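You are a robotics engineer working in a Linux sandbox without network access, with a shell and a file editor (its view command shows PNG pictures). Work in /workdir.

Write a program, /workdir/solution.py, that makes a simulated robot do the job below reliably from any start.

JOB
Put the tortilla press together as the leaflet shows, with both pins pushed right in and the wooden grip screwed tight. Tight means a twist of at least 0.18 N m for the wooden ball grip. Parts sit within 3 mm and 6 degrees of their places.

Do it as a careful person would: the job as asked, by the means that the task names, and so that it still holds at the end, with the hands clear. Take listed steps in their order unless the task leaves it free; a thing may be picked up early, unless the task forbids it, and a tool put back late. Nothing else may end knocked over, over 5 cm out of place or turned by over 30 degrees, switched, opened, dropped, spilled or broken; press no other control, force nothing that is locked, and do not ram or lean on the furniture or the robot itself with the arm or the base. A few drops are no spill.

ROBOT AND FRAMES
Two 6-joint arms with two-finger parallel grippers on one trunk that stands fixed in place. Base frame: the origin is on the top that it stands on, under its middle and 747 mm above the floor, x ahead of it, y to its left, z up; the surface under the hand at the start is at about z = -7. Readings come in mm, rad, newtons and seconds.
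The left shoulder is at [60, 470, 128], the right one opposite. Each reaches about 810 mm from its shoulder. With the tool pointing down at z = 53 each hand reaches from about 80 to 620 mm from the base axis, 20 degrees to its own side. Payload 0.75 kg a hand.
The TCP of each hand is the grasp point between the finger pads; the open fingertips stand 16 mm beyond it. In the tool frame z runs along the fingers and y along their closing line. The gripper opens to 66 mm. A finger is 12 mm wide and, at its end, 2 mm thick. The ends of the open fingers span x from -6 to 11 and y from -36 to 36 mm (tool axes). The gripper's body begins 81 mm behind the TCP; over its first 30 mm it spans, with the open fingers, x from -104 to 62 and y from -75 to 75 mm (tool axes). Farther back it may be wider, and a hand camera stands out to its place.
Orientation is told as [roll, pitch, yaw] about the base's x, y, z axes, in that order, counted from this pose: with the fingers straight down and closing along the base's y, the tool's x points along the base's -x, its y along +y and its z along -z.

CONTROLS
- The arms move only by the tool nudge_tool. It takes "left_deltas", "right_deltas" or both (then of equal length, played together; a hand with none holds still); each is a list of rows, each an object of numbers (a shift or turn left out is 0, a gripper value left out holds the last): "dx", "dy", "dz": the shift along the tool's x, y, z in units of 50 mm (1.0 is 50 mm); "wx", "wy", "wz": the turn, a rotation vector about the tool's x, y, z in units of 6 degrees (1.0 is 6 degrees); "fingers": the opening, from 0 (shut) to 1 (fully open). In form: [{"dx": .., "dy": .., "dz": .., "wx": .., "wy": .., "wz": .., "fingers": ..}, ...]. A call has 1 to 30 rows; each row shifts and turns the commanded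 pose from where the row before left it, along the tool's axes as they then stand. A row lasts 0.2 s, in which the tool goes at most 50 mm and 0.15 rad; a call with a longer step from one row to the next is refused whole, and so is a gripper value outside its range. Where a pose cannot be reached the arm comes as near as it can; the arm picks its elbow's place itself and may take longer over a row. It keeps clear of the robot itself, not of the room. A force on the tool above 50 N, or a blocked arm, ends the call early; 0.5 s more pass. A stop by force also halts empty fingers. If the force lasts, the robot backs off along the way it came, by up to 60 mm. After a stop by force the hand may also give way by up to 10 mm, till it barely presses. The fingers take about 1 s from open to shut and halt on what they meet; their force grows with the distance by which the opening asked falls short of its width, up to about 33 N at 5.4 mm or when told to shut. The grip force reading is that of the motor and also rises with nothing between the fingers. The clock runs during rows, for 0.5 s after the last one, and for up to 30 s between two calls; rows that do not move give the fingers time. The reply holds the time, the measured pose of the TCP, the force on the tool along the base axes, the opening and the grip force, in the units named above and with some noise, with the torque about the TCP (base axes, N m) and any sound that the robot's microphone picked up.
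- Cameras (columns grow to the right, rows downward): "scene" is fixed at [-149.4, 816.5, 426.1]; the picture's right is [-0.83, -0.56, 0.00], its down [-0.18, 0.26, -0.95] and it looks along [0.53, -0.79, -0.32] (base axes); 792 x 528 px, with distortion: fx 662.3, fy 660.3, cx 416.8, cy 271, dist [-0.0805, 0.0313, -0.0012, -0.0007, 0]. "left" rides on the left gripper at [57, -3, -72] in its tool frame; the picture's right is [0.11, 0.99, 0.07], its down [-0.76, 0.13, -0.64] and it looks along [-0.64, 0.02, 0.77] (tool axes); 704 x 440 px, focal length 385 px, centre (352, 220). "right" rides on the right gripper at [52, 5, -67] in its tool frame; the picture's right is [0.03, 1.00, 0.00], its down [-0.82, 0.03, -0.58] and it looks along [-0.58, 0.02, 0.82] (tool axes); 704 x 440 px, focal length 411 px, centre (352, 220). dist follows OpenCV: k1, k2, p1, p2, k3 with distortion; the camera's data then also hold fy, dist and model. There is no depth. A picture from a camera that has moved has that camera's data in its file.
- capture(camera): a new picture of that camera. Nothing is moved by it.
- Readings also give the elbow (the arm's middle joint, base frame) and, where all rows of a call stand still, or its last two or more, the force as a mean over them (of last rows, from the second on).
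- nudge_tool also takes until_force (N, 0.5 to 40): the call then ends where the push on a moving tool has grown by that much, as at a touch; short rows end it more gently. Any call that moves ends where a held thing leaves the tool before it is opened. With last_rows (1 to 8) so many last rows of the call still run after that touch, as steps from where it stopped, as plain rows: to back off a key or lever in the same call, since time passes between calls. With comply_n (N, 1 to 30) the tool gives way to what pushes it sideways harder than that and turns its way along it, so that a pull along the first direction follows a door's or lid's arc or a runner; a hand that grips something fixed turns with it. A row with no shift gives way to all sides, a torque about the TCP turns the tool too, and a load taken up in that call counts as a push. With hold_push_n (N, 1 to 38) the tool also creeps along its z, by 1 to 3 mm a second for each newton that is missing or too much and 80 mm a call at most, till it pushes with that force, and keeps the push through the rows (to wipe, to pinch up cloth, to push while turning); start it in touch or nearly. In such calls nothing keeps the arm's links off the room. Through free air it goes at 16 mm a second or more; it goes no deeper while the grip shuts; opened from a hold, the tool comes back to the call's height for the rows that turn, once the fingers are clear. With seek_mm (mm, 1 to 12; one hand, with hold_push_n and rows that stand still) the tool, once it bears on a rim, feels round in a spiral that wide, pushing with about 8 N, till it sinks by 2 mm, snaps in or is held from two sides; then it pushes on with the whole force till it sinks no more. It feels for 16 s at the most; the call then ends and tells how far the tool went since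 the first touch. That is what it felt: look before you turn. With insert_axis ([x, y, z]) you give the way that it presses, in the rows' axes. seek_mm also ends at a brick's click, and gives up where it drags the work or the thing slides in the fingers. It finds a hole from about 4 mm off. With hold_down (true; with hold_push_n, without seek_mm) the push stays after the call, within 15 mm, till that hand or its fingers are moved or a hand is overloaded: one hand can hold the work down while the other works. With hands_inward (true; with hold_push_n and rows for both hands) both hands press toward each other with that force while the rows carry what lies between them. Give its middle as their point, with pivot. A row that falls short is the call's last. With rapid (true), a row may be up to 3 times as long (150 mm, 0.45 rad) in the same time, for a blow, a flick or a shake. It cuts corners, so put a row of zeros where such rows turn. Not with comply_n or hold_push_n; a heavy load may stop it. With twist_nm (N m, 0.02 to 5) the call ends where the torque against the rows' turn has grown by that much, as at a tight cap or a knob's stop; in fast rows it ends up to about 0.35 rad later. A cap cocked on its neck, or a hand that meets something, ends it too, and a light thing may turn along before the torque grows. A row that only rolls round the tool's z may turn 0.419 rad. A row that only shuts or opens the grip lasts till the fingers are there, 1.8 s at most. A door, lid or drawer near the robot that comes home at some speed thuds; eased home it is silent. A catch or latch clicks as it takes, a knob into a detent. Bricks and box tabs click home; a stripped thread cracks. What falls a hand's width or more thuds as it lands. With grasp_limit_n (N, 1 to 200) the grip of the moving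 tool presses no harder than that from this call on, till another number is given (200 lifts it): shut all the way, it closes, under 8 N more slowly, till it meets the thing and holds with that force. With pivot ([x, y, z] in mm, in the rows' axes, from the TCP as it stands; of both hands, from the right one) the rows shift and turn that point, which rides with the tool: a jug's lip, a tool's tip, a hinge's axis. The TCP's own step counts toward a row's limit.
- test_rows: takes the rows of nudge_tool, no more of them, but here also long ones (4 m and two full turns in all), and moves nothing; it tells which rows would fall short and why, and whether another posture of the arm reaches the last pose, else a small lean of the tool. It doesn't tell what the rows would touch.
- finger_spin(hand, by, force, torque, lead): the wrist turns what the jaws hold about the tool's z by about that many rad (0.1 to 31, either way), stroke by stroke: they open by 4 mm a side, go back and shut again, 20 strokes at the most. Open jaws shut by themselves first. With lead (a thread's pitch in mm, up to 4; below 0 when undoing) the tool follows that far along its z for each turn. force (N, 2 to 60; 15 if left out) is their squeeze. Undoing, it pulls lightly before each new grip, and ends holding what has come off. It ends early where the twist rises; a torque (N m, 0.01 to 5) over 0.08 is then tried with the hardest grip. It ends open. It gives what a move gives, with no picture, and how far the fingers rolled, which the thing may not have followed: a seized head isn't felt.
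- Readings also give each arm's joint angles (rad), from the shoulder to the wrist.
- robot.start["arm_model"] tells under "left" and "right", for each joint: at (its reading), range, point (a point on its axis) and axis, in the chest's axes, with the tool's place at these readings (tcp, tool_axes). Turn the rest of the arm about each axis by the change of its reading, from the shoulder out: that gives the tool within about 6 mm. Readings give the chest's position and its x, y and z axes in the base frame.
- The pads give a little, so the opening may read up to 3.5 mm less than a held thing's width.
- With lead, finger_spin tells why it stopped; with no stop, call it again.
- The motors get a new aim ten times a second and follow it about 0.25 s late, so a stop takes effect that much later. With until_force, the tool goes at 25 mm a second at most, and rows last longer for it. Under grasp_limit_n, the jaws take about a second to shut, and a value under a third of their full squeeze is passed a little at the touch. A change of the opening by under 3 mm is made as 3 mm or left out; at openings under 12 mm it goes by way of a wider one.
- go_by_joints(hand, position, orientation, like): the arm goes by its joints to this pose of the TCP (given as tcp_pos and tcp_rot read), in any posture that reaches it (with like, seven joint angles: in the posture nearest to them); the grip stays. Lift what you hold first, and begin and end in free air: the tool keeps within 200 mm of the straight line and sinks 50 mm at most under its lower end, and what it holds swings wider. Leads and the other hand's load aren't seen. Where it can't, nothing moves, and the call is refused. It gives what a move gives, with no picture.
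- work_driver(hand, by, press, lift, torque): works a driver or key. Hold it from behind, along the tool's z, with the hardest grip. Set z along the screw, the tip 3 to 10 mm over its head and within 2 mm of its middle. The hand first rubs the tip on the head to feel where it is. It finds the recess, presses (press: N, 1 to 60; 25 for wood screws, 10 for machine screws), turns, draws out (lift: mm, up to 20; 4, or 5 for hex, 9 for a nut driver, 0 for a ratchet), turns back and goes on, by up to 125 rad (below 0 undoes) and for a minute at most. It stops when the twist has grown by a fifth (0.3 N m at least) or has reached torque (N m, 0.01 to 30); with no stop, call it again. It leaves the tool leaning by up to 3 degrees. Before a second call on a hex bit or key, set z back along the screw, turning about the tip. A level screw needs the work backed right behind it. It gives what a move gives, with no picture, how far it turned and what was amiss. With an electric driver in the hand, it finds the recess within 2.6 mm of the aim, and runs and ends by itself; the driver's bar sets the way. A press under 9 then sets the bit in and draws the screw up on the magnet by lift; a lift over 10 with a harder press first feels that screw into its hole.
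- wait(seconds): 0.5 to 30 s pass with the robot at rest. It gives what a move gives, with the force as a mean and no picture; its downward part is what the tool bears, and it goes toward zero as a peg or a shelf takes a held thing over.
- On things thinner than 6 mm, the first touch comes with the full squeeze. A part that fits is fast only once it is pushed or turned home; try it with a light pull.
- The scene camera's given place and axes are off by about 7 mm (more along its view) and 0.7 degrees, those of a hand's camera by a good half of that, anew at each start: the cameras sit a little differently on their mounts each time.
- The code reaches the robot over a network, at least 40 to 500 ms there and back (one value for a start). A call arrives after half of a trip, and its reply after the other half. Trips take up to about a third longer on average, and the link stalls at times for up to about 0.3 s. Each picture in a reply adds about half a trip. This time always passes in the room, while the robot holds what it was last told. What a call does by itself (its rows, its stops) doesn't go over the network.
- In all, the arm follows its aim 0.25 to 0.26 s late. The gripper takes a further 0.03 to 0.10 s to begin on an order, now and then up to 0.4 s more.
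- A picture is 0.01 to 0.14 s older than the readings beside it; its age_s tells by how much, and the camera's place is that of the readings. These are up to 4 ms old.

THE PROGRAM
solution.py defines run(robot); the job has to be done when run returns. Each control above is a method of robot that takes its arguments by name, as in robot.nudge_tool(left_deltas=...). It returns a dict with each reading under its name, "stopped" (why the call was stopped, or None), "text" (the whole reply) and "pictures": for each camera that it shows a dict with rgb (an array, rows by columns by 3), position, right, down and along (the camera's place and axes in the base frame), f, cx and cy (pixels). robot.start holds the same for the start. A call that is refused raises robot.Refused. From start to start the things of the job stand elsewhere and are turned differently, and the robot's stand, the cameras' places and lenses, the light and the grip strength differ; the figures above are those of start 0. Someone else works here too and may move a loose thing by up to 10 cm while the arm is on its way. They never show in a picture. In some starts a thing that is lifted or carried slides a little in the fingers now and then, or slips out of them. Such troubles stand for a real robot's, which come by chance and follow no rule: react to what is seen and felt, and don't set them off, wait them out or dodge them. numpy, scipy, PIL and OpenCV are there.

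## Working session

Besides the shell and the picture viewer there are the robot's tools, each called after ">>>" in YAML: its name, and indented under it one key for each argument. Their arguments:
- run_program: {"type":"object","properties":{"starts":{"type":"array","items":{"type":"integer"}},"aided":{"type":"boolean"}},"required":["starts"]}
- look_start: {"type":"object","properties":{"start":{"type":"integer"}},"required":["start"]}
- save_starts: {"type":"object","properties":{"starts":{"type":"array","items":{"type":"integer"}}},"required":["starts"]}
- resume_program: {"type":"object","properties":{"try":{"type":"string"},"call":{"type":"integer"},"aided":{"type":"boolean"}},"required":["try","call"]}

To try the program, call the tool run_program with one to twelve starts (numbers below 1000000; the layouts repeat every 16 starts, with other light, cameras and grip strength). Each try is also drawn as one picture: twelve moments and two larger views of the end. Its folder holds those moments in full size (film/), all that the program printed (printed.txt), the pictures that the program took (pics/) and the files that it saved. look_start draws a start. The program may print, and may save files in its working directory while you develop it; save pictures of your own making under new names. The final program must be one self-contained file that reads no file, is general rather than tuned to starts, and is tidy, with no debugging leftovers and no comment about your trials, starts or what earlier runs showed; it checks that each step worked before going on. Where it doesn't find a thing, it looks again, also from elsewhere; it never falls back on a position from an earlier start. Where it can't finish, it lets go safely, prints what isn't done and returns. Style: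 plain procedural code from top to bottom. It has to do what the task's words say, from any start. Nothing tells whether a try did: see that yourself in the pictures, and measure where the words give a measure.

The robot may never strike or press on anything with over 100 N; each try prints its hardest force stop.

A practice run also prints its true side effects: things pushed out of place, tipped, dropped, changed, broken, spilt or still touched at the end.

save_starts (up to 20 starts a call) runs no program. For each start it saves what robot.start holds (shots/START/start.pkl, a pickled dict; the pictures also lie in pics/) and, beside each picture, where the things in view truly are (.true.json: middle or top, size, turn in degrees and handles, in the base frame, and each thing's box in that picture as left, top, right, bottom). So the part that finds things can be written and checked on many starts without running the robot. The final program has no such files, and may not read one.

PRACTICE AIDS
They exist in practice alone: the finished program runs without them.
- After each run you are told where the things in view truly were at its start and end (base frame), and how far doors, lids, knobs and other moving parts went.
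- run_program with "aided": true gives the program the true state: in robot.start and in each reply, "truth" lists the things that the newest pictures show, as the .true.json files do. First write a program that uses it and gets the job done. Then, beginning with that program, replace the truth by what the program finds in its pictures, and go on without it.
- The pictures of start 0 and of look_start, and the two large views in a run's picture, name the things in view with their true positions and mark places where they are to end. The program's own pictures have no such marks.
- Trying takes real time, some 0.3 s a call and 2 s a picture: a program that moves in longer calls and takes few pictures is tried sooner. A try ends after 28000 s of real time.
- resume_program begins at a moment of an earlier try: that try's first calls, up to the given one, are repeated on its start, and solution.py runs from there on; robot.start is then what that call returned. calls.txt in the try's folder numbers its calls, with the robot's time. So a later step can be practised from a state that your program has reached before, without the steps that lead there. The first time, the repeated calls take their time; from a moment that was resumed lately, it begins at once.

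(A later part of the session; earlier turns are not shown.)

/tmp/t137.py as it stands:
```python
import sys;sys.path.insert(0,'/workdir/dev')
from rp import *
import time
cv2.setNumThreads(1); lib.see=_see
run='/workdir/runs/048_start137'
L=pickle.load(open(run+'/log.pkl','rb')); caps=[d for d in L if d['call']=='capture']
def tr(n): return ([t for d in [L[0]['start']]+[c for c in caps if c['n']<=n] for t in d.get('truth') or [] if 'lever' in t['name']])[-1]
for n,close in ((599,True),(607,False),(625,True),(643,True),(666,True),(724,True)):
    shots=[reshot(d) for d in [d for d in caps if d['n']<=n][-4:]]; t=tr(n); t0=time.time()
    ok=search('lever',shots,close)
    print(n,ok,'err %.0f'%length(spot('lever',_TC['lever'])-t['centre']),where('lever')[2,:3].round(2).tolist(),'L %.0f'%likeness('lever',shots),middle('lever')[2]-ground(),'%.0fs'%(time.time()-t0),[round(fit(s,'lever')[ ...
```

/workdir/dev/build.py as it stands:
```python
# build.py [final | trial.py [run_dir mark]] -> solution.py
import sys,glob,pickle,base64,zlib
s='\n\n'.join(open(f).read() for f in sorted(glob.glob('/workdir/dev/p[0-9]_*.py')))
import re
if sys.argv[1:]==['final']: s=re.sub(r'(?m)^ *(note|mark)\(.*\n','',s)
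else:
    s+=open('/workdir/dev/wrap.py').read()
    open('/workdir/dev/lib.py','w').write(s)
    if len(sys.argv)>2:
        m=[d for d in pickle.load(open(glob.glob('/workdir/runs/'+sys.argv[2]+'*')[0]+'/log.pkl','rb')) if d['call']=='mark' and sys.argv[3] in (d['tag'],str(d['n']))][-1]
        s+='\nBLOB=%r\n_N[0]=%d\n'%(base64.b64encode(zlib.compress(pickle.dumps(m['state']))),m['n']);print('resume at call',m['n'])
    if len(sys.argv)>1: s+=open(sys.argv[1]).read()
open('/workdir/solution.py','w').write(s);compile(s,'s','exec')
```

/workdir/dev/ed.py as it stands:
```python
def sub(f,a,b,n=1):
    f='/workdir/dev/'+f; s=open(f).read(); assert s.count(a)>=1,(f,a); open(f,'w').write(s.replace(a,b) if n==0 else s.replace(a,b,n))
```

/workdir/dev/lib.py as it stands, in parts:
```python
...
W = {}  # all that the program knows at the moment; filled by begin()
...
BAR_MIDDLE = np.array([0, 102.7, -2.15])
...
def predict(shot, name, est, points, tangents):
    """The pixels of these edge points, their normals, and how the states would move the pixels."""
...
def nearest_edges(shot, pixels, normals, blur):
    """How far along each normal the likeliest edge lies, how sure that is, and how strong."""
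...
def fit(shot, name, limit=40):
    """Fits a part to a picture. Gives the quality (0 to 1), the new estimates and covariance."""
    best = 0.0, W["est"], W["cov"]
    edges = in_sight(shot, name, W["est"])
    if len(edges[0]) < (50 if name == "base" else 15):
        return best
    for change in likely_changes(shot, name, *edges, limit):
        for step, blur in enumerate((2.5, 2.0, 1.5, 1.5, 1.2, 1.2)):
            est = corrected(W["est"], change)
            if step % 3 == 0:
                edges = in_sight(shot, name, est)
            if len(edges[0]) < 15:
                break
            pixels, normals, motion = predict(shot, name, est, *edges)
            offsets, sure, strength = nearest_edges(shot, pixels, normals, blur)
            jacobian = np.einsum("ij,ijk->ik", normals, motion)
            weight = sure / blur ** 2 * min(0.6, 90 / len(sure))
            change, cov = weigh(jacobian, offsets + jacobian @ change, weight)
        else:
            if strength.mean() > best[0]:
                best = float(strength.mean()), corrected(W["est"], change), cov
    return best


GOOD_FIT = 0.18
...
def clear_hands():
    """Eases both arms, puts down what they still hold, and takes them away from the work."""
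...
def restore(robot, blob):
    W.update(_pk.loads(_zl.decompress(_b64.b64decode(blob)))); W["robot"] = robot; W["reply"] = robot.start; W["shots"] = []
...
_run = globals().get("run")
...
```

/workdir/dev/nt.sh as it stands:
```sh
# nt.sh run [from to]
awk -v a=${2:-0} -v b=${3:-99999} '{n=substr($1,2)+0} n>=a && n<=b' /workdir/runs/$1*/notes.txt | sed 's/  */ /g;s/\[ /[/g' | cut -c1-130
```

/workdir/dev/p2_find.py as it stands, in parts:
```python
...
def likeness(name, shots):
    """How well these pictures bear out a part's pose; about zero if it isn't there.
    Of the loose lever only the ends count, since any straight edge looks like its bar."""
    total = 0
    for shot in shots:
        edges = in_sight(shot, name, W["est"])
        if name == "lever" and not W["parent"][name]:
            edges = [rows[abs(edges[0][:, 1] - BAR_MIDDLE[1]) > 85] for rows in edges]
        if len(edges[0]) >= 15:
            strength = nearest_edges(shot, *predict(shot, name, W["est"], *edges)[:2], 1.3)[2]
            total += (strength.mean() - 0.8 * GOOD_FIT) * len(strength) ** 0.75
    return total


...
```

```bash
cd /workdir/dev; python3 - <<'E'
from ed import sub
sub('p2_find.py','''    Of the loose lever only the ends count, since any straight edge looks like its bar."""
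''','''    Of the loose lever only edges that run across it count, since any straight line looks like its bar."""
''')
sub('p2_find.py','''        if name == "lever" and not W["parent"][name]:
            edges = [rows[abs(edges[0][:, 1] - BAR_MIDDLE[1]) > 85] for rows in edges]
        if len(edges[0]) >= 15:
            strength = nearest_edges(shot, *predict(shot, name, W["est"], *edges)[:2], 1.3)[2]
            total += (strength.mean() - 0.8 * GOOD_FIT) * len(strength) ** 0.75
''','''        if len(edges[0]) < 15:
            continue
        pixels, normals, _ = predict(shot, name, W["est"], *edges)
        excess = nearest_edges(shot, pixels, normals, 1.3)[2] - 0.8 * GOOD_FIT
        if name == "lever" and not W["parent"][name]:
            sideways = predict(shot, name, W["est"], edges[0], 0 * edges[1] + Y)[1]
            excess = excess[abs((normals * sideways).sum(1)) < 0.92] + 0.3 * GOOD_FIT
        total += excess.sum() / max(len(excess), 15) ** 0.25
''')
E
python3 build.py; (python3 /tmp/t137.py; python3 o_lev.py 048) > /tmp/a.txt 2>&1 & python3 o_lev.py 046 > /tmp/b.txt 2>&1; wait; cat /tmp/a.txt /tmp/b.txt
```

```text
Still running in the background as job /tmp/bash_jobs.1000/39b186a7c1a4 (pid 5761).
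```

```bash
cat /tmp/a.txt /tmp/b.txt
```

```text
599 True err 14 [-0.72, 0.02, -0.69] L 13 16.505664031779407 18s [0.35, 0.3, 0.42, 0.39]
607 True err 12 [-0.78, 0.01, -0.63] L 13 14.11812154774611 10s [0.3, 0.33, 0.35, 0.47]
625 True err 13 [-0.77, 0.01, -0.63] L 14 16.030522313332916 17s [0.4, 0.45, 0.42, 0.36]
643 False err 166 [-0.27, -0.05, 0.96] L -7 -4.433745694063047 8s [0.21, 0.49, 0.26, 0.28]
666 False err 188 [-0.81, 0.12, 0.58] L -6 -29.493205919256827 11s [0.36, 0.3, 0.22, 0.24]
724 True err 12 [-0.78, 0.02, -0.63] L 11 14.245496226432799 9s [0.29, 0.45, 0.32, 0.39]
122 wide err 5 yaw -0 up 1.0 L 14 T2 | 78 err 3 yaw -0 up 1.0 L 12
126 wide err 4 yaw 1 up 1.0 L 17 T0 | 78 err 6 yaw 0 up 1.0 L 15
128 wide err 14 yaw 0 up 1.0 L 24 T0 | 84 err 15 yaw -0 up 1.0 L 18
129 wide err 8 yaw 1 up 1.0 L 17 T0 | 81 err 8 yaw 0 up 1.0 L 15
130 wide err 1 yaw 0 up 1.0 L 23 T4 | 80 err 1 yaw 0 up 1.0 L 19
133 wide err 7 yaw 0 up 1.0 L 15 T0 | 87 err 10 yaw 1 up 1.0 L 18
134 wide err 4 yaw 0 up 1.0 L 14 T0 | 81 err 4 yaw 0 up 1.0 L 23
135 wide err 6 yaw -0 up 1.0 L 17 T3 | 80 err 3 yaw 0 up 1.0 L 17
136 wide err 9 yaw 1 up 1.0 L 14 T0 | 87 err 4 yaw 1 up 1.0 L 20
137 wide err 7 yaw -0 up 1.0 L 21 T0 | 40 err 5 yaw -0 up 1.0 L 14
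139 wide err 6 yaw -1 up 1.0 L 23 T0 | 112 err 5 yaw -1 up 1.0 L 24
204 wide err 10 yaw -1 up 1.0 L 4 T0 | 40 err 13 yaw -0 up 1.0 L 15 | 141 err 7 yaw 0 up 1.0 L 17 | 275 err 6 yaw 0 up 1.0 L 18 | 326 err 8 yaw 0 up 1.0 L 16
117 wide err 5 yaw 0 up 1.0 L 20 T0 | 82 err 4 yaw 0 up 1.0 L 18
118 wide err 1 yaw 0 up 1.0 L 15 T0 | 76 err 4 yaw 0 up 1.0 L 21
119 wide err 7 yaw -0 up 1.0 L 18 T3 | 87 err 3 yaw -0 up 1.0 L 19
120 wide err 3 yaw 1 up 1.0 L 19 T0 | 125 err 3 yaw 0 up 1.0 L 18
121 wide err 6 yaw -0 up 1.0 L 22 T0 | 40 err 3 yaw -0 up 1.0 L 22
123 wide err 5 yaw -0 up 1.0 L 21 T0 | 119 err 3 yaw -1 up 1.0 L 22
125 wide err 3 yaw -0 up 1.0 L 19 T0 | 113 err 2 yaw -0 up 1.0 L 18
127 wide err 6 yaw -1 up 1.0 L 19 T2 | 40 err 12 yaw -1 up 1.0 L 19
131 wide err 6 yaw -0 up 1.0 L 14 T3 | 159 err 5 yaw 0 up 1.0 L 20
132 wide err 3 yaw 1 up 1.0 L 15 T0 | 80 err 4 yaw 0 up 1.0 L 24
172 wide err 6 yaw -0 up 1.0 L 12 T0 | 40 err 2 yaw 0 up 1.0 L 21 | 136 err 3 yaw -89 up -0.0 L 20 | 269 err 3 yaw -90 up -0.0 L 18 | 380 err 5 yaw 1 up 1.0 L 17 | 465 err 6 yaw -0 up 1.0 L 16 | 499 err 4 yaw -3 up 0.8 L 18 | 507 err 4 yaw -3 up 0.7 L 16 | 515 err 5 yaw -2 up 0.7 L 9 | 531 FAR err 10 yaw -5 up -0.8 L 5 | 539 err 4 yaw -3 up 0.8 L 19 | 547 err 4 yaw -3 up 0.7 L 12 | 566 err 4 yaw -3 up 0.7 L 17 | 582 FAR err 3 yaw -3 up 0.8 L 9 | 590 err 3 yaw -4 up 0.7 L 4 | 608 FAR err 6 yaw -4 up 0.7 L 13 | 625 FAR none | 644 FAR none | 662 FAR err 5 yaw -5 up 0.7 L 3 | 670 err 3 yaw -3 up 0.8 L 18 | 686 FAR err 9 yaw -6 up 0.8 L 7 | 694 err 12 yaw -5 up 0.8 L 2 | 701 FAR err 5 yaw -3 up 0.8 L 21 | 710 FAR err 4 yaw -3 up 0.9 L 12 | 729 FAR err 6 yaw -4 up 0.8 L 6 | 745 err 4 yaw -3 up 0.9 L 22
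188 wide err 5 yaw 0 up 1.0 L 12 T0 | 40 err 4 yaw -0 up 1.0 L 17 | 151 err 2 yaw 0 up 1.0 L 18 | 293 err 2 yaw 0 up 1.0 L 18 | 345 err 5 yaw -0 up 1.0 L 18
```

```bash
cd /workdir/dev; cat > t_go.py <<'E'

def trial(robot):
    global begin
    def begin(robot):
        restore(robot, BLOB); clear_hands()
    _run(robot)
E
python3 build.py t_go.py 048_start137 577; for s in 133 139; do echo == $s; sh nt.sh 048_start$s | cut -c1-150 | sed -n '/lever held/,$p' | grep -v 'not seen' | head -75; done
```

```text
resume at call 577
== 133
[239] == lever held t=464
[254] between [-0.7 -0.2 7.9]
[260] set down [-1.8 -1.6 5.1] [0.2 -0.5 -0.6]
[261] at stop [-1.8 -1.5 4.9] [6.5 0.5 -0.1]
[266] lies lever 19 [-0.2 -0.1 -0.5] [0.8 -1.7 1. ]
[266] == lever t=507
[272] located second pin False [0. 0. 0.] [-0.2 0. 1. ] [0.04, 0.03]
[284] located second pin True [-2.5 1.6 -0.3] [-0. -0. 1.] [0.26, 0.35]
[291] blocked (7, 7) [0.9 -0.4 11.4] [-7. -3.5 16.9]
[300] blocked (2.5, 2.5) [1.3 -0.1 11.9] [-1.3 -1.4 12.1]
[308] blocked (-2.5, 9) [-0.2 -0.7 12. ] [-5.1 -3.6 11.4]
[312] == setback t=588
[324] located base True [0.6 0.8 0. ] [-0. 0. 1.] [0.31, 0.3]
[324] lies lever 27 [-1. -1. -0.8] [0.4 -0. -0.1]
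[324] lies plate 42 [1.5 0.7 0.9] [0.1 -0.4 -0.3]
[324] == base known t=616
[328] located second pin True [-1.5 1.4 -0.3] [-0. 0. 1.] [0.24, 0.31]
[339] blocked (7, 7) [0.3 -1.1 13.5] [-7.3 -8.1 15.7]
[349] blocked (2.5, 2.5) [0.3 -0.2 13.5] [-6.9 -4.2 13.1]
[358] blocked (-2.5, 9) [-0.4 -0.2 13.5] [-5.6 -5.8 16.4]
[368] blocked (9, -2.5) [-0.1 -0.8 7.6] [-7.7 -3.3 13.6]
[370] closed on second pin -1.40 [1.3 -6.4 7.2]
[372] == second pin held t=690
[388] entered [3.3 -1. 0.4]
[390] push [-40.1 0.9 -2.2] 8 [209.7 13.9 -105.3]
[392] push [-39.4 0.9 -2.1] -3 [209.8 15.8 -106.6]
[392] hold down [-50.8 13.7 29.3] 0
[398] pressing [-0.3 4.5 -1.4] [-2.6 14.6 40.8]
[401] push [-39.5 0.1 -0.2] -1 [209.9 16.3 -107. ]
[403] push [-37.8 0.3 -0. ] 14 [209.5 16. -107.6]
[405] push [-37.5 0.3 -0. ] 14 [209.2 16.4 -108.3]
[407] push [-36.8 0.7 -0.1] 1 [207.7 17.2 -110.8]
[409] push [-36.3 0.4 -0.1] 1 [206.7 18.4 -112.3]
[412] drawn [-55.1 3.9 -2.9] [1.5 4.6 -0.5]
[414] == setback t=753
[431] located base True [0. -0.1 0. ] [-0. 0. 1.] [0.32, 0.21]
[431] lies plate 28 [0.5 0.7 0.4] [-0.1 0.1 0. ]
[431] == base known t=791
[441] located lever True [1.4 0.1 -0.5] [0. -0. 1.] [0.39, 0.48, 0.34, 0.41]
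[449] located lever True [-1.3 -0.4 -0.2] [0. -0. 1.] [0.38, 0.46, 0.32, 0.46]
[460] closed on lever 0.80 [-0.8 0.9 -0.3]
[462] == lever held t=869
[475] between [0. 0.5 7.4]
[481] set down [0.3 -0.7 1.3] [0.1 0.1 -2.1]
[482] at stop [0.6 -0.9 0.8] [5.4 -3.1 -1.2]
[487] lies lever 14 [0.8 0.4 -0.7] [0.2 0.2 -0.4]
[487] == lever t=904
[493] located second pin True [-2.4 1.1 -0.5] [0. -0. 1.] [0.31, 0.29]
[493] slide [206.1 18.3 -113. ] ('left', -93, 3, array([209.1, 10.4]), -106)
[495] steady right [257.5 -370. 20.6] -5.09
[503] pressing [-0.1 -1.2 -1.3] [-3.6 -2.7 18.7]
[513] closed on base 1.40 [1. -0.2 -0.1]
[527] located base True [-0.3 0.3 -0.1] [0. 0. 1.] [0.33, 0.25]
[533] located base True [-0.4 -0. -0. ] [0. 0. 1.] [0.29, 0.32]
[533] lies lever 25 [-0.2 -0.8 -0.6] [0.1 0.5 -0.6]
[533] lies plate 38 [0.9 0.6 0.5] [0. -0.1 0.2]
[533] slid [206. 10.9 -105. ]
[537] located second pin True [0.1 0.6 -0.6] [0. -0. 1.] [0.31, 0.29]
[550] closed on second pin -1.40 [2.3 -0.5 0.6]
[552] == second pin held t=1029
[568] entered [3.5 -0.2 -0.1]
[570] push [-40.3 -0.1 0. ] 9 [204.1 11.2 -105.9]
[572] push [-40.3 -0. 0.1] 10 [204.1 12.6 -106.9]
[572] hold down [-34.2 -43. 29.3] 14
[580] pressing [-4.3 2. 1.2] [-2. 11.1 35.7]
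[583] push [-39.9 0.2 -0.3] 10 [204.2 13. -107.3]
[585] push [-37.4 0.2 0.1] 15 [204.3 12.5 -107.3]
[587] push [-33.9 0.3 0.1] 17 [204.1 12.9 -107.2]
[589] push [-29. 0.2 0.2] 15 [204.2 13.1 -107.1]
[591] push [-25.9 0.2 0.1] 18 [204.4 12.8 -107.3]
[593] push [-18.9 0.2 0.1] 17 [204. 12.8 -107.4]
[595] push [-13.7 0.1 0.1] 17 [204.2 12.7 -107.4]
[597] push [-7.7 0. 0.1] 18 [204.2 12.8 -107.5]
[599] push [-1.2 0.1 0.3] 17 [204.4 13. -107.5]
[601] push [-0.3 0.1 -0.1] 21 [204.1 13.5 -108.1]
== 139
[494] == lever held t=932
[509] between [-0. 0.7 9.7]
[517] set down [-1.4 -1. 3.3] [0.4 1.1 1.8]
[518] at stop [-1.9 -1. 2.8] [6.7 0.9 1.1]
[523] lies lever 19 [-0.8 -0.3 -0.2] [0.1 -0.2 0.9]
[523] == lever t=969
[529] located second pin True [-4.9 2.3 -1.2] [0. -0. 1.] [0.34, 0.27]
[538] blocked (7, 7) [1.4 0.1 12.8] [-3.6 -8. 17.6]
[554] closed on second pin -1.60 [2.1 1.7 1.4]
[556] == second pin held t=1019
[570] entered [3.5 -0.3 -1.3]
[572] push [-43.8 0. -0.7] 12 [235.1 47.4 -113.8]
[574] push [-43.1 0.3 -0.8] 15 [234.8 47.7 -113.7]
[574] hold down [-47.7 -40.3 31.8] 10
[581] ! stopped in row 3 (left hand): the force on the tool passed its limit at 54 N (the readings are from after the stop); the c
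[581] pressing [-3. 2.3 -3.1] [-1.1 1.7 2.3]
[584] push [-42.6 0.2 -0.9] 7 [234.9 47.7 -113.8]
[586] push [-42.7 0.3 -0.1] 8 [234.9 47.8 -113.8]
[588] push [-41. 0.4 -0.1] 4 [234.9 47.6 -113.8]
[590] push [-40. 0.5 -0. ] 8 [234.4 48.4 -114.7]
[592] push [-39.9 0.4 -0.1] 17 [234.6 48.7 -114.7]
[594] push [-39.7 0.4 -0.1] 12 [234.2 49.2 -115.1]
[596] push [-39.2 0.5 -0.2] 11 [233.3 50.6 -116.3]
[599] drawn [-65.8 0.5 -0.7] [-0.4 6.7 -0.2]
[601] == setback t=1075
[619] located base True [-1.1 0.7 0.1] [0. 0. 1.] [0.34, 0.35]
[619] lies plate 51 [0.1 0.3 -0.4] [0. 0.1 1.6]
[619] == base known t=1113
[629] located lever True [-0.6 -1.1 0. ] [0. 0. 1.] [0.37, 0.3, 0.32, 0.33]
[629] slide [231.8 52.2 -116.5] ('left', -101, 7, array([231.7, 43.4]), -108)
[632] steady right [170. -332.5 18.8] -4.34
[641] pressing [-0.6 -0.1 1. ] [-1.6 -1.2 21. ]
[650] closed on base 1.40 [0.6 0.3 0.3]
[668] located base True [-0.1 -0. -0.3] [0. -0. 1.] [0.25, 0.27]
[674] located base True [-0.8 -0.1 0.1] [0. -0. 1.] [0.31, 0.29]
[674] lies plate 45 [0.6 0.4 0. ] [-0.1 0. 1.5]
[674] slid [227.6 41.1 -107.8]
[683] located lever True [-5.6 -8.8 -0.3] [-0. -0. 1.] [0.36, 0.31, 0.28, 0.31]
[695] closed on lever 1.10 [0.6 0.3 -0.6]
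[697] == lever held t=1278
[714] between [-1.4 0.1 7.6]
[718] set down [-0.6 -1.2 1.7] [-0.6 0.6 -1.9]
[719] at stop [-0.5 -1.2 1.7] [7.8 -6.4 -0.6]
[724] lies lever 25 [-1. 0.4 -0.6] [0. 0.7 0.3]
[724] == lever t=1312
[730] located second pin True [0.4 -2. -3.2] [0. -0. 1.] [0.36, 0.26]
[737] blocked (7, 7) [0.3 -0.9 11.8] [-9. -14.7 26. ]
[751] closed on second pin -1.60 [0.4 1.7 1.1]
[753] == second pin held t=1361
[767] entered [4. 0.7 -1. ]
[769] push [-43.4 0.8 -1.1] 13 [227.6 41. -107.8]
[771] push [-43.4 0.6 -1. ] 16 [227.8 40.8 -108. ]
[771] hold down [-55.1 -14.8 31.8] 12
[778] pressing [-2.7 0.8 -1.3] [-7.6 18.7 39.2]
[781] push [-42. 0.4 -0.1] 15 [227.8 40.9 -108.2]
[783] push [-40.2 0.3 -0.2] 18 [227.8 41. -108.2]
[785] push [-36.5 0.2 -0.1] 16 [227.9 40.7 -108.1]
[787] push [-32.1 0.3 -0.1] 20 [228. 41. -108.2]
[789] push [-28.8 0.3 -0.1] 20 [228.3 40.9 -108.2]
[791] push [-22.5 0.1 -0.1] 21 [228. 41. -108.3]
[793] push [-16. 0. -0.1] 20 [228.2 41.1 -108.4]
[795] push [-10.8 0.1 -0.2] 24 [228.4 41.1 -108.4]
[797] push [-3.8 0.1 -0.3] 22 [228.1 40.7 -108.4]
[799] push [-0.4 0. -0.3] 27 [228.4 41.1 -108.4]
[801] push [-0.5 0.1 -0.2] 30 [228.6 41.1 -108.5]
[810] checked second pin [-0.4 0.1 0. ]
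[810] == second pin t=1435
[816] located base True [0.8 -0.8 -0. ] [-0. -0. 1.] [0.28, 0.21]
[816] lies lever 16 [0.7 -0.7 -0.1] [-0.2 -2.5 0.3]
[816] lies plate 30 [0.9 0.4 0.4] [-0. 0. -0.9]
[820] located grip True [-12. -8.8 -7.1] [0. -0. 1.] [0.51, 0.51]
[830] closed on grip -1.30 [0.3 -0.3 0.8]
[832] == grip held t=1481
[851] on stud [-0.2 -0.6 5.3] [0. 0.2] [-0.4 0. 33.2]
[851] == on stud t=1507
```

>>> resume_program:
  try: "048_start137"
  call: 577
  aided: true

```text
start 137: the program ran to its end; ended at 4401 s after 2157 calls; force stops 1, the hardest at 55 N; side effects: none; picture: runs/049_start137/film.png
truly, at the start (base frame, mm): tortilla press base middle [274.0, -59.0, 40.0], turned -93.0 degrees; press top plate middle [243.0, 132.0, 21.0], turned -118.0 degrees; hinge pin middle [341.0, -281.0, 18.0], turned -8.0 degrees; press lever middle [319.0, -216.0, 28.0], turned 103.0 degrees; hinge pin middle [391.0, -363.0, 18.0], turned 20.0 degrees; wooden ball grip middle [147.0, 276.0, 27.0], turned 23.0 degrees; window sash middle [641.0, 589.0, 574.0], turned to 0.0 degrees (shut 0.0, open 80.0); green drying board middle [276.0, -60.0, 12.0], turned -78.0 degrees
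truly, at the end (base frame, mm): tortilla press base middle [192.0, 18.0, 40.0], turned -114.0 degrees; press top plate middle [204.0, 11.0, 41.0], turned -112.0 degrees; hinge pin middle [99.0, 48.0, 63.0], turned -113.0 degrees; press lever middle [291.0, 77.0, 20.0], turned -37.0 degrees; hinge pin middle [277.0, -30.0, 38.0], turned -113.0 degrees; wooden ball grip middle [349.0, 2.0, 27.0], turned -22.0 degrees; green drying board middle [284.0, -58.0, 12.0], turned -77.0 degrees
truly, parts that move: window sash turns from 0 (shut) to 80 (open) degrees: 0 at the start, 0 to 0 on the way, 0 at the end
Setback: the lever has slipped from the fingers.
Setback: the lever has slipped from the fingers.
Setback: the second pin doesn't go through its hinge.
Setback: the second pin doesn't go through its hinge.
Setback: the second pin doesn't go through its hinge.
Setback: the second pin doesn't go through its hinge.
Setback: the second pin doesn't go through its hinge.
Setback: the grip doesn't go on the stud.
Setback: the grip doesn't screw tight.
Setback: the base isn't where it was.
Setback: the grip doesn't screw tight.
Setback: the grip has slipped from the fingers.
Setback: the grip doesn't screw tight.
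Setback: the base isn't where it was.
Setback: the grip doesn't screw tight.
Setback: the grip doesn't screw tight.
Setback: the grip has slipped from the fingers.
Setback: the grip doesn't screw tight.
Setback: the grip doesn't screw tight.
Setback: the base isn't where it was.
Not done: fitting the grip, lining up and checking the parts.
```

```bash
cd /workdir/dev; sh nt.sh 049_start137 | cut -c1-130 | grep -v 'located base\|lies plate\|base known' | head -150
```

```text
[599] located lever True [-8.3 -2.1 -36. ] [-0.7 0. -0.7] [0.38, 0.27, 0.47, 0.41]
[608] closed on lever 2.30 [0. 0.6 0.6]
[610] == lever held t=938
[611] ! stopped in row 6 (right hand): the held thing left the tool; the commanded pose is now the measured one
[611] == setback t=941
[633] located lever True [-0.5 0.6 -117.5] [-0. 0. 1.] [0.33, 0.34, 0.51, 0.44]
[641] located lever True [-1. -0.4 -0.7] [0. 0. 1.] [0.31, 0.39, 0.37, 0.33]
[651] closed on lever 1.00 [-0.6 -0.3 0.6]
[652] ! stopped in row 5 (right hand): the held thing left the tool; the commanded pose is now the measured one
[652] == setback t=1036
[674] located lever True [0.1 -1.8 -30.3] [-0. 0. 1.] [0.3, 0.4, 0.47, 0.4]
[684] closed on lever 1.20 [0.8 0.2 0.4]
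[686] == lever held t=1106
[701] set down [-1.2 -3.4 7.1] [-0.5 -4.8 -2.3]
[702] at stop [-1. -4.4 7.7] [3.3 -8.7 -2. ]
[707] lies lever 15 [-0.6 -0.2 0.1] [0.1 0.1 0.1]
[707] == lever t=1134
[713] located second pin True [6.3 0.8 1.6] [-0. -0. 1.] [0.21, 0.27]
[725] closed on second pin -1.40 [1.6 0.8 2.8]
[727] == second pin held t=1170
[744] entered [4.7 -0.2 1.6]
[746] push [-38. 0.1 0.3] 9 [220.5 10.4 -103.4]
[748] push [-34.1 0.1 0.3] 5 [220.7 10.8 -103.6]
[750] push [-32.5 0.1 0.4] 9 [220.4 12.8 -104.4]
[752] push [-31.4 0.1 0.3] 9 [220.5 12.6 -104.8]
[754] push [-29.3 0.1 0.3] 10 [220.4 13.4 -105.6]
[754] hold down [-34.7 -43.6 29.8] 24
[762] pressing [-3.8 -2.4 -0.1] [-5.2 13.6 34.9]
[765] push [-28.9 -0. 0.3] 14 [220.7 13.8 -105.4]
[767] not seen 767 base 0.17
[767] push [-29.4 -0.1 0.3] 18 [220.6 13.7 -105.4]
[769] push [-28.9 0. 0.4] 24 [220.6 13.9 -105.7]
[771] push [-28.8 0.1 0.4] 27 [220.6 14.2 -105.7]
[773] push [-29. 0.2 0.5] 32 [220.4 15. -106. ]
[775] push [-28.5 0.3 0.4] 31 [220.4 14.1 -106.5]
[776] ! stopped in row 3 (left hand): the force on the tool passed its limit at 55 N (the readings are from after the stop); the c
[777] push [-28.6 0.4 0.3] 2 [220.6 14.4 -107.1]
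[779] push [-27.7 0.3 0.3] 6 [220.5 13.9 -107. ]
[781] push [-27.3 0.4 0.1] 13 [220.2 13.7 -107.2]
[783] push [-26.6 0.4 0. ] 12 [220. 14.3 -108.7]
[786] drawn [-28.8 0.7 -0. ] [4.3 9. -3.1]
[791] == setback t=1234
[810] located lever True [8.5 -2.1 -0.1] [-0. -0. 1.] [0.28, 0.41, 0.17, 0.36]
[819] closed on lever 1.20 [-0.1 -0.5 -0.1]
[820] == lever held t=1302
[824] not seen 824 base 0.00
[830] set down [0.6 -1.7 1.4] [1.4 6. 1.9]
[831] at stop [1.3 -6.1 0.9] [5.5 3.4 0.9]
[836] lies lever 14 [-0.6 -0.1 0.2] [0.3 0.6 -0.6]
[836] == lever t=1318
[842] located second pin True [-1.3 -0.9 -2.5] [0. 0.3 1. ] [0.4, 0.33]
[855] closed on second pin -1.30 [0.5 0.2 -0.3]
[856] == second pin held t=1350
[858] push [-28.6 0. 0.1] 8 [217.4 9.1 -104.3]
[860] push [-28.7 -0.1 0.3] -1 [217.2 10.2 -104.9]
[862] push [-28.7 0. 0.3] 3 [217.4 11.5 -105.6]
[862] hold down [-34.7 -43.6 29.7] 20
[872] pressing [-2.7 -0.1 -1.1] [-3.7 6.6 36.6]
[875] push [-29.2 -0.1 0.3] 6 [217.4 11.9 -105.7]
[877] push [-28.8 -0.2 0.3] 19 [217.2 11.8 -106. ]
[879] push [-28.7 -0.1 0.3] 25 [216.9 12.1 -106.3]
[881] push [-28.7 -0. 0.4] 28 [215.8 12.6 -107.5]
[883] push [-28.7 0.1 0.4] 29 [215.3 12.7 -108.5]
[886] drawn [-49.1 0.9 2.2] [2.7 3.8 -1.2]
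[888] == setback t=1387
[918] located lever True [6.7 3.3 -0.7] [0. -0. 1.] [0.32, 0.46, 0.23, 0.41]
[928] closed on lever 1.20 [-0.1 0.1 -0.3]
[930] == lever held t=1478
[934] not seen 934 plate 0.02
[937] not seen 937 plate 0.02
[946] not seen 946 plate 0.03
[946] between [-0.8 3.5 7.4]
[954] set down [-1.1 0.6 2.6] [1.6 4.1 -1.4]
[955] at stop [0.1 -1.4 2. ] [3.8 0.4 -0.1]
[960] lies lever 13 [0.5 2.7 -1.2] [0.3 -0.7 0.9]
[960] == lever t=1510
[966] located second pin True [-0.1 4.4 -2.9] [0. 0. 1.] [0.22, 0.28]
[978] closed on second pin -1.30 [1.4 -0.4 0.5]
[980] == second pin held t=1539
[997] entered [4.7 0.8 -0.5]
[999] push [-39.6 0.1 -0.1] 7 [217. 12.5 -109.7]
[1001] push [-37.7 0.2 -0. ] 8 [216.9 12.3 -109.7]
[1003] push [-36. 0.2 -0. ] 9 [216.8 13.1 -110.3]
[1005] push [-35.3 0.2 -0.1] 9 [217.3 14.6 -111.4]
[1007] push [-35.6 0.2 -0. ] 8 [217.7 15.8 -112.3]
[1007] hold down [-51.5 13.9 29.7] 4
[1014] pressing [-2.1 4.4 -1.3] [-2.6 13.7 40.7]
[1017] push [-31.6 0.1 -0.1] 10 [217.9 15.5 -112.5]
[1019] push [-29. 0.1 -0.1] 10 [217.9 15.3 -112.6]
[1021] push [-27.6 0.1 -0.1] 15 [217.9 15.7 -112.4]
[1023] push [-28.3 0.3 -0.1] 19 [217.2 17.3 -113.6]
[1025] push [-27.8 0.4 -0. ] 7 [216.7 17.5 -114.6]
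[1027] push [-28. 0.5 -0. ] 8 [216.2 18.2 -115.5]
[1030] drawn [-49. -1.4 -0.9] [2.5 4.2 -1.9]
[1032] == setback t=1591
[1058] located lever True [3.8 -0.4 1. ] [-0. 0. 1.] [0.27, 0.37, 0.17, 0.37]
[1058] slide [216.6 17. -115.8] ('right', -94, 5, array([215.8, 4.5]), -103)
[1062] steady left [232.5 305. 19.4] -5.40
[1070] pressing [0.1 -1.1 -0.3] [-3.5 4.8 17.7]
[1082] closed on base 1.20 [0.2 0.5 -0.1]
[1102] slid [215.4 2.6 -102.4]
[1111] located lever True [-2. -12.8 3.3] [-0. -0. 1.] [0.25, 0.38, 0.2, 0.36]
[1122] closed on lever 1.00 [-0.4 -0.1 0. ]
[1124] == lever held t=1832
[1138] between [0.2 0.8 10. ]
[1146] set down [-1.2 -0.2 4. ] [-2.2 -4.7 -2.6]
[1147] at stop [-0.6 -2.5 4.5] [3.3 -3.6 -2.8]
[1152] lies lever 13 [-0.5 -0.6 0.6] [0.1 1. 0.1]
[1152] == lever t=1862
[1158] located second pin True [-2.1 2.5 0.3] [-0. -0. 1.] [0.23, 0.27]
[1170] closed on second pin -1.30 [1.4 -1.2 2.3]
[1172] == second pin held t=1892
[1188] entered [2.4 -0. 1.2]
[1203] entered [4.8 -0.3 1.7]
[1205] push [-36. 0.1 0.3] 10 [214.6 3.1 -102.1]
[1207] push [-33. 0. 0.4] 8 [214.8 4.1 -103. ]
[1209] push [-32.1 -0. 0.3] 8 [214.7 6. -104. ]
[1211] push [-30.9 -0. 0.3] 9 [214.7 6.5 -104.9]
[1211] hold down [-34.7 -43.6 29.7] 26
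[1219] pressing [-3.8 -0.2 0.4] [-3. 9.7 36.2]
[1222] push [-29.5 -0.2 0.2] 9 [214.7 7. -104.7]
[1224] push [-28.7 -0.1 0.3] 17 [214.6 6.6 -104.8]
[1226] push [-28.5 -0. 0.3] 22 [214.6 6.5 -105.2]
[1228] push [-28.5 -0.1 0.3] 26 [214.5 6.3 -105.4]
[1230] push [-28.2 0. 0.2] 24 [213.7 5.7 -106.4]
[1232] push [-27.9 0. 0.2] 27 [213. 5.4 -107.7]
[1235] drawn [-46.9 -1.4 -0. ] [1.6 4.6 -1.7]
[1237] drawn [-68.3 0.3 0.4] [1.3 4.2 -0.7]
[1239] == setback t=1960
[1266] located lever True [7.5 -1.4 -1.1] [-0. 0. 1.] [0.27, 0.41, 0.14, 0.38]
[1275] closed on lever 1.00 [0.6 -0.7 0.6]
[1277] == lever held t=2046
[1290] between [-0.3 4.5 9.2]
[1298] set down [-1. 1.5 2.2] [2.1 5.8 -0.4]
[1299] at stop [-0.1 0.8 1.9] [4.6 -1.3 -0.3]
[1304] lies lever 20 [-0.5 -0.1 0.1] [0.2 0. 2.8]
[1304] == lever t=2075
[1310] located second pin True [-0.1 -3.8 -2. ] [-0. -0. 1.] [0.23, 0.25]
[1320] closed on second pin -1.30 [0.2 -0.2 0.5]
[1322] == second pin held t=2103
[1336] entered [4.9 0.3 -0.2]
[1338] push [-40. 0.2 -0.1] 8 [212.3 8.6 -107.7]
[1340] push [-37.9 0.3 0. ] 7 [212.2 8.4 -107.9]
[1342] push [-36.8 0.4 0.2] 2 [212.1 9.8 -108.8]
[1344] push [-36.8 0.4 0.1] 9 [212.3 10.6 -109.5]
[1346] push [-36.8 0.4 0.1] 2 [212.2 11.7 -110.3]
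[1346] hold down [-51.5 13.9 29.7] 6
[1354] pressing [-1.9 1.4 -0.6] [-4.1 17.4 38.1]
[1357] push [-35.9 0.3 0.1] 0 [212.7 12.1 -110.7]
[1359] push [-34. 0.3 0.1] 3 [212.6 12.2 -110.6]
```

View /workdir/runs/049_start137/film.png

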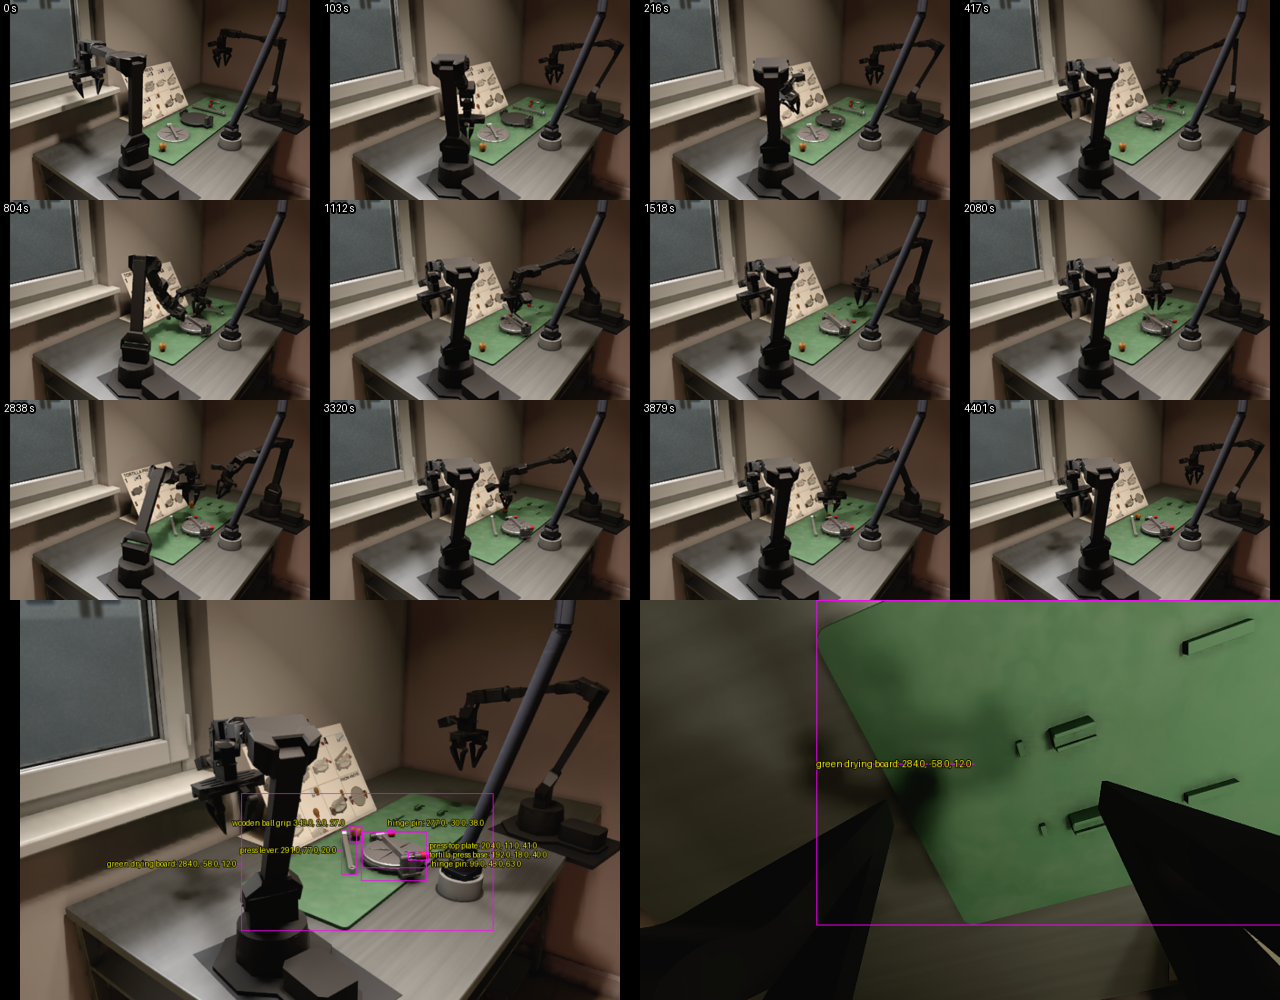

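```bash
cd /workdir/dev; cat p7_pins.py; sh nt.sh 049_start137 1359 1600 | cut -c1-130 | grep -v 'located base\|lies plate\|base known' | head -40; cat o_rl.py
```

```text
# ---------------------------------------------------------------- the pins

HOLD_DOWN_SPOTS = ((-35, 44), (-45, 38), (-52, 14), (-52, -14))  # between the plate's ribs, y toward the hinge


def pin_pose(name, out, roll=0):
    """A pin on its hinge's axis, that far short of being right in."""
    return seat(name) @ pose(-out * X, roll * DEG * X)


def feed(name, depth, aim):
    """Feeds the held pin's tip along a line to that depth. It never draws back to correct the
    aim, since the joints lose their way when they turn back."""
    for _ in range(10):
        x, y, z = miss(name) + shaft() * X - aim
        if x > depth or force(hand_of(name)) @ seat(name)[:3, 0] < -15:
            return
        step = 2.5 if not -5 < x < 0 or max(abs(y), abs(z)) < 0.8 else max(0, -z)
        settle(name, pin_pose(name, shaft() - x - step) @ pose(aim), size() * PIN_TIP, (0.5, 0.7, 0.7), 1)


def enter_hinge(name, roll):
    """Aims the held pin's tip at the hole, and a little around it if it meets the rim."""
    bring(name, pose((-shaft() - 20, 0, 3), roll * DEG * X))
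    for y, z in ((0, 0.4), (0, 1.3), (0, -0.6), (-0.8, 0.4), (0.8, 0.4), (0, 2.2), (0, 0.4), (0, -1.5)):
        move(name, pin_pose(name, shaft() + 15, roll), 5)
        feed(name, -7.5, (0, y, z))
        watch(name, 0.4, 0.08)
        feed(name, 3.5, (0, y, z))
        seen = watch(name, 1.2, 0.04)
        note('entered', miss(name) + shaft() * X)
        if seen and engaged(name, 2.5):
            return
    raise Setback(f"the {name} doesn't find its hole")


def watch_in_bore(name):
    """Measures the press and the held pin, knowing that the pin's shaft runs through the near ear."""
    shot = snap(hand_of(name))
    seen = see_again("base", [shot], (1.5, 1.5, 0), 0.013)
    loosen_in_hand(name, 1.5, 0.04)
    if miss(name)[0] + shaft() > 5:
        (pin, pin_basis), (base, base_basis) = (place(part, W["est"], W["joints"]) for part in (name, "base"))
        mouth = spot("base", HINGE[name] + EAR_FACE * X)
        pairs = list(product((apply(pin, apply(inv(pin), mouth) * X), spot(name, PIN_TIP)), base[:3, 1:3].T))
        jacobian = np.array([[*d, *np.cross(p, d)] for p, d in pairs]) @ (pin_basis - base_basis)
        change, W["cov"] = weigh(jacobian, np.array([(mouth - p) @ d for p, d in pairs]), 1 / 0.5 ** 2)
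        W["est"] = corrected(W["est"], change)
    return see_held(name, [shot]) and seen


def hold_down(name):
    """Presses on the plate with the free hand, as near to the pin's hinge as there is room: first
    toward the plate's stop, then down and against the pin."""
    hand, plans = OTHER[hand_of(name)], []
    nearer = pose(miss(name)[0] * seat(name)[:3, 0])
    for (x, y), swing, pitch in product(HOLD_DOWN_SPOTS, range(-50, 51, 10), (35, 42)):
        at = spot("base", (x, y * np.sign(HINGE[name][1]), 30))
        T = (pose(at, (heading(at - SHOULDER[hand]) + swing * DEG) * Z)
             @ turn((180 - pitch) * DEG * Y) @ pose(-FINGERTIP))
        plans.append((min(100 * joint_margin(hand, T), 15) + 0.15 * y - 0.01 * abs(swing)
                      + min(room_for(hand, T, 0), room_for(hand, nearer @ T, 0), 12), T))
    goal = max(plans, key=itemgetter(0))[1]
    note('hold down', apply(inv(where("base")) @ goal, FINGERTIP), round(room_for(hand, nearer @ goal, 0)))
    x, y = where("base")[:3, :2].T
    press_on(hand, goal, (3 * y, 18), (x, 30), (4 * x, 38))


def draw_out(name, roll):
    """Draws the held pin out of its hinge. False if it sits too tight to come."""
    for _ in range(5):
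        before = -miss(name)[0]
        if before > shaft() + 3:
            return True
        move(name, pin_pose(name, before + 20, roll), 4)
        watch(name, 3, 0.06)
        note('drawn', miss(name), force(hand_of(name)))
        if -miss(name)[0] < before + 5:
            break
    ease(hand_of(name))
    return not engaged(name)


def push_home(name, roll):
    """Pushes the pin on until its head meets the ear. If it sits so tight that it takes the press
    along, the other hand holds the press. If it sticks half way, it is drawn out again.
    The soft arm sinks as it falls behind its command, so it is lifted by as much."""
    hand, helped, stalls, lag = hand_of(name), False, 0, 0
    stood = base_state()
    for _ in range(50):
        before = -miss(name)[0]
        step = min(before + 3, 4 if stalls or before > shaft() - 18 else 6.5)
        guide(name, pin_pose(name, before - step, roll), 1.2 * (Y + Z), 0.6 * lag, 3)
        seen = watch_in_bore(name)
        out, push = -miss(name)[0], -force(hand) @ seat(name)[:3, 0]
        lag = np.clip(step - before + out, 0, 4)
        stalls = stalls + 1 if before - out < 1 or not seen else 0
        note('  push', miss(name), round(push), base_state() / [1, 1, DEG])
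        moved = base_state() - stood
        dragged = abs(wrap(moved[2])) > 2 * DEG or length(moved[:2]) > 6
        stuck = push > 40 or stalls > 8 or (helped and dragged and stalls > 2)
        if (seen and out < 1.6 and stalls + (before < 0.5) > helped) or stuck or abs(miss(name)[1]) > 4:
            break
        if not helped and out > 1.6 and (stalls > 1 or dragged):
            hold_down(name)
            watch_in_bore(name)
            helped, stalls, stood = True, 0, base_state()
    home = engaged(name) and out < 10
    ease(hand)
    stays_in = bool(home or not draw_out(name, roll))
    if helped:
        ease(OTHER[hand])
    for arm in [hand] * stays_in + [OTHER[hand]] * helped:
        let_go(arm)
    return home


def check_pin(name):
    """Looks from above whether the pin's head is against the ear."""
    assume(name, inv(where("base")) @ seat(name), (3, 0.3, 0.3), 0.01, "base")
    hand = taker(name)
    park(OTHER[hand])
    loosen("base", (2, 2, 0), 0.02 * Z)
    for swing in (35, -35):
        target = spot(name, 15 * X)
        shot = look(hand, target, heading(target - SHOULDER[hand]) + swing * DEG, 62 * DEG, 185)
        if see(shot, "base") and see(shot, name):
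            note('checked', name, miss(name))
            if -1.6 < miss(name)[0] < 3:
                return
    W["fitted"].discard(name)
    raise Setback(f"the {name} isn't right in")


def set_pin(name):
    hand = take(name)
    roll = min((0, 15, -15, 30, -30), key=lambda roll: abs(roll) / 40 + strain(
        hand, tool_for(name, pin_pose(name, 0, roll)), 17, obstacles(*PARTS)))
    if not engaged(name):
        enter_hinge(name, roll)
    if not push_home(name, roll):
        if on_top(name):
            W["fitted"].remove(STEPS[STEPS.index(name) - 1])
        raise Setback(f"the {name} doesn't go through its hinge")
    check_pin(name)
[1359] push [-34. 0.3 0.1] 3 [212.6 12.2 -110.6]
[1361] push [-33. 0.2 0.1] 11 [212.6 12.3 -110.7]
[1363] push [-30.8 0.4 0.1] 12 [212.5 12.3 -110.6]
[1365] push [-28.6 0.3 0.1] 13 [212.6 12.4 -110.7]
[1367] push [-28.8 0.3 0.2] 16 [212.6 13. -111. ]
[1369] push [-28.7 0.4 0.1] 15 [212.5 14.5 -111.2]
[1371] push [-28.6 0.5 0.1] 10 [212.2 15.5 -112.4]
[1373] push [-27.7 0.6 0.2] 4 [211.7 15.7 -113.5]
[1376] drawn [-35.6 -1.4 2.7] [3.7 11.3 -4.8]
[1378] drawn [-59.9 2.7 -2.4] [0.9 4.2 -2.4]
[1380] == setback t=2158
[1406] located lever True [3.7 -3. -1.3] [0.1 -0. 1. ] [0.29, 0.47, 0.21, 0.41]
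[1418] closed on lever 1.20 [-1.3 -1.2 -1.1]
[1420] == lever held t=2239
[1427] not seen 1427 plate 0.05
[1430] not seen 1430 plate 0.05
[1437] not seen 1437 plate 0.03
[1437] between [-0.4 2.5 8.7]
[1445] set down [-1.9 1.1 2.6] [-1.1 -3.8 -2.8]
[1446] at stop [-1.5 -1.2 1.6] [3.8 -3.8 -1.5]
[1451] lies lever 12 [-0.2 4.6 -0.5] [0.2 -0.5 2.8]
[1451] == lever t=2274
[1457] located second pin True [-2.3 -0.3 -2.5] [0. -0.1 1. ] [0.22, 0.28]
[1467] closed on second pin -1.10 [-0.9 -0.3 1.2]
[1469] == second pin held t=2301
[1485] entered [3.6 -0.7 1. ]
[1487] push [-37.8 0.1 -0.1] 10 [211.8 9.1 -112.8]
[1489] push [-35.6 0.1 -0.1] 10 [212. 9.5 -112.8]
[1491] push [-35.2 0.1 -0.1] 8 [211.9 9.8 -113.1]
[1493] push [-35.1 0.2 -0. ] 10 [212.1 10.8 -113.9]
[1493] hold down [-51.5 13.9 29.7] 3
[1501] pressing [-3.1 2.3 -0.6] [-1.1 14.3 40.7]
[1504] push [-33.3 0.3 0. ] 5 [211.9 10.8 -113.9]
[1506] push [-31.1 0.3 0.1] 6 [211.8 10.8 -113.9]
[1508] push [-28.8 0.4 0.1] 7 [211.8 10.6 -114. ]
[1510] push [-25.2 0.3 0.2] 2 [212. 10.6 -114.1]
[1512] push [-17.3 0.2 0.2] 11 [212. 11.1 -114. ]
[1514] push [-12. 0.1 0.2] 11 [212. 10.8 -114. ]
[1516] push [-5.8 -0. 0.1] 11 [212. 10.6 -114. ]
[1518] push [0.1 0. 0. ] 17 [212.2 10.7 -114. ]
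# o_rl.py run a-b : true plate / lever middle in base axes
from rp import *
L=load(sys.argv[1]); a,b=map(int,sys.argv[2].split('-'))
for d in L:
    if d['call']=='capture' and a<=d['n']<=b:
        T={t['name']:t for t in d.get('truth') or []}
        if _TN['base'] not in T: continue
        B=T[_TN['base']]; R=turn(-B['yaw']*DEG*Z)
        print(d['n'],B['centre'][:2],B['yaw'],*[(k[0],apply(R,np.subtract(T[_TN[k]]['centre'],B['centre'])).round(1).tolist(),T[_TN[k]]['yaw']-B['yaw']) for k in('plate','lever') if _TN[k] in T])
```

```bash
cd /workdir/dev; python3 o_rl.py 049_start137 696-790 | awk 'NR%2==1' | cut -c1-150
```

```text
706 [212.0, 11.0] -104.0 ('p', [1.9, 12.9, 1.0], 1.0) ('l', [-1.4, 14.1, 15.0], 181.0)
711 [212.0, 11.0] -104.0 ('p', [1.9, 12.9, 1.0], 1.0) ('l', [-1.4, 14.1, 15.0], 181.0)
716 [212.0, 11.0] -104.0 ('p', [1.9, 12.9, 1.0], 1.0) ('l', [-1.4, 14.1, 15.0], 181.0)
730 [213.0, 11.0] -104.0 ('p', [1.0, 12.6, 1.0], 1.0) ('l', [-1.2, 13.1, 15.0], 181.0)
744 [213.0, 12.0] -104.0 ('p', [1.9, 12.9, 1.0], 1.0) ('l', [-1.4, 14.1, 15.0], 180.0)
748 [213.0, 12.0] -104.0 ('p', [1.9, 12.9, 1.0], 1.0) ('l', [-1.4, 14.1, 15.0], 180.0)
752 [213.0, 14.0] -106.0 ('p', [1.5, 12.9, 1.0], 1.0) ('l', [-1.9, 14.0, 15.0], 181.0)
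763 [213.0, 15.0] -107.0 ('p', [6.3, 13.4, 1.0], 5.0) ('l', [-3.1, 13.7, 15.0], 182.0)
767 [213.0, 15.0] -107.0 ('p', [6.3, 13.4, 1.0], 5.0) ('l', [-2.2, 14.0, 15.0], 181.0)
771 [213.0, 15.0] -107.0 ('p', [6.3, 13.4, 1.0], 5.0) ('l', [-0.9, 13.3, 15.0], 180.0)
775 [213.0, 15.0] -107.0 ('p', [7.3, 13.7, 1.0], 5.0) ('l', [0.0, 13.6, 15.0], 179.0)
779 [213.0, 15.0] -108.0 ('p', [7.1, 13.9, 1.0], 5.0) ('l', [-0.2, 13.6, 15.0], 180.0)
783 [213.0, 17.0] -109.0 ('p', [7.1, 13.0, 1.0], 4.0) ('l', [0.8, 13.0, 15.0], 179.0)
```

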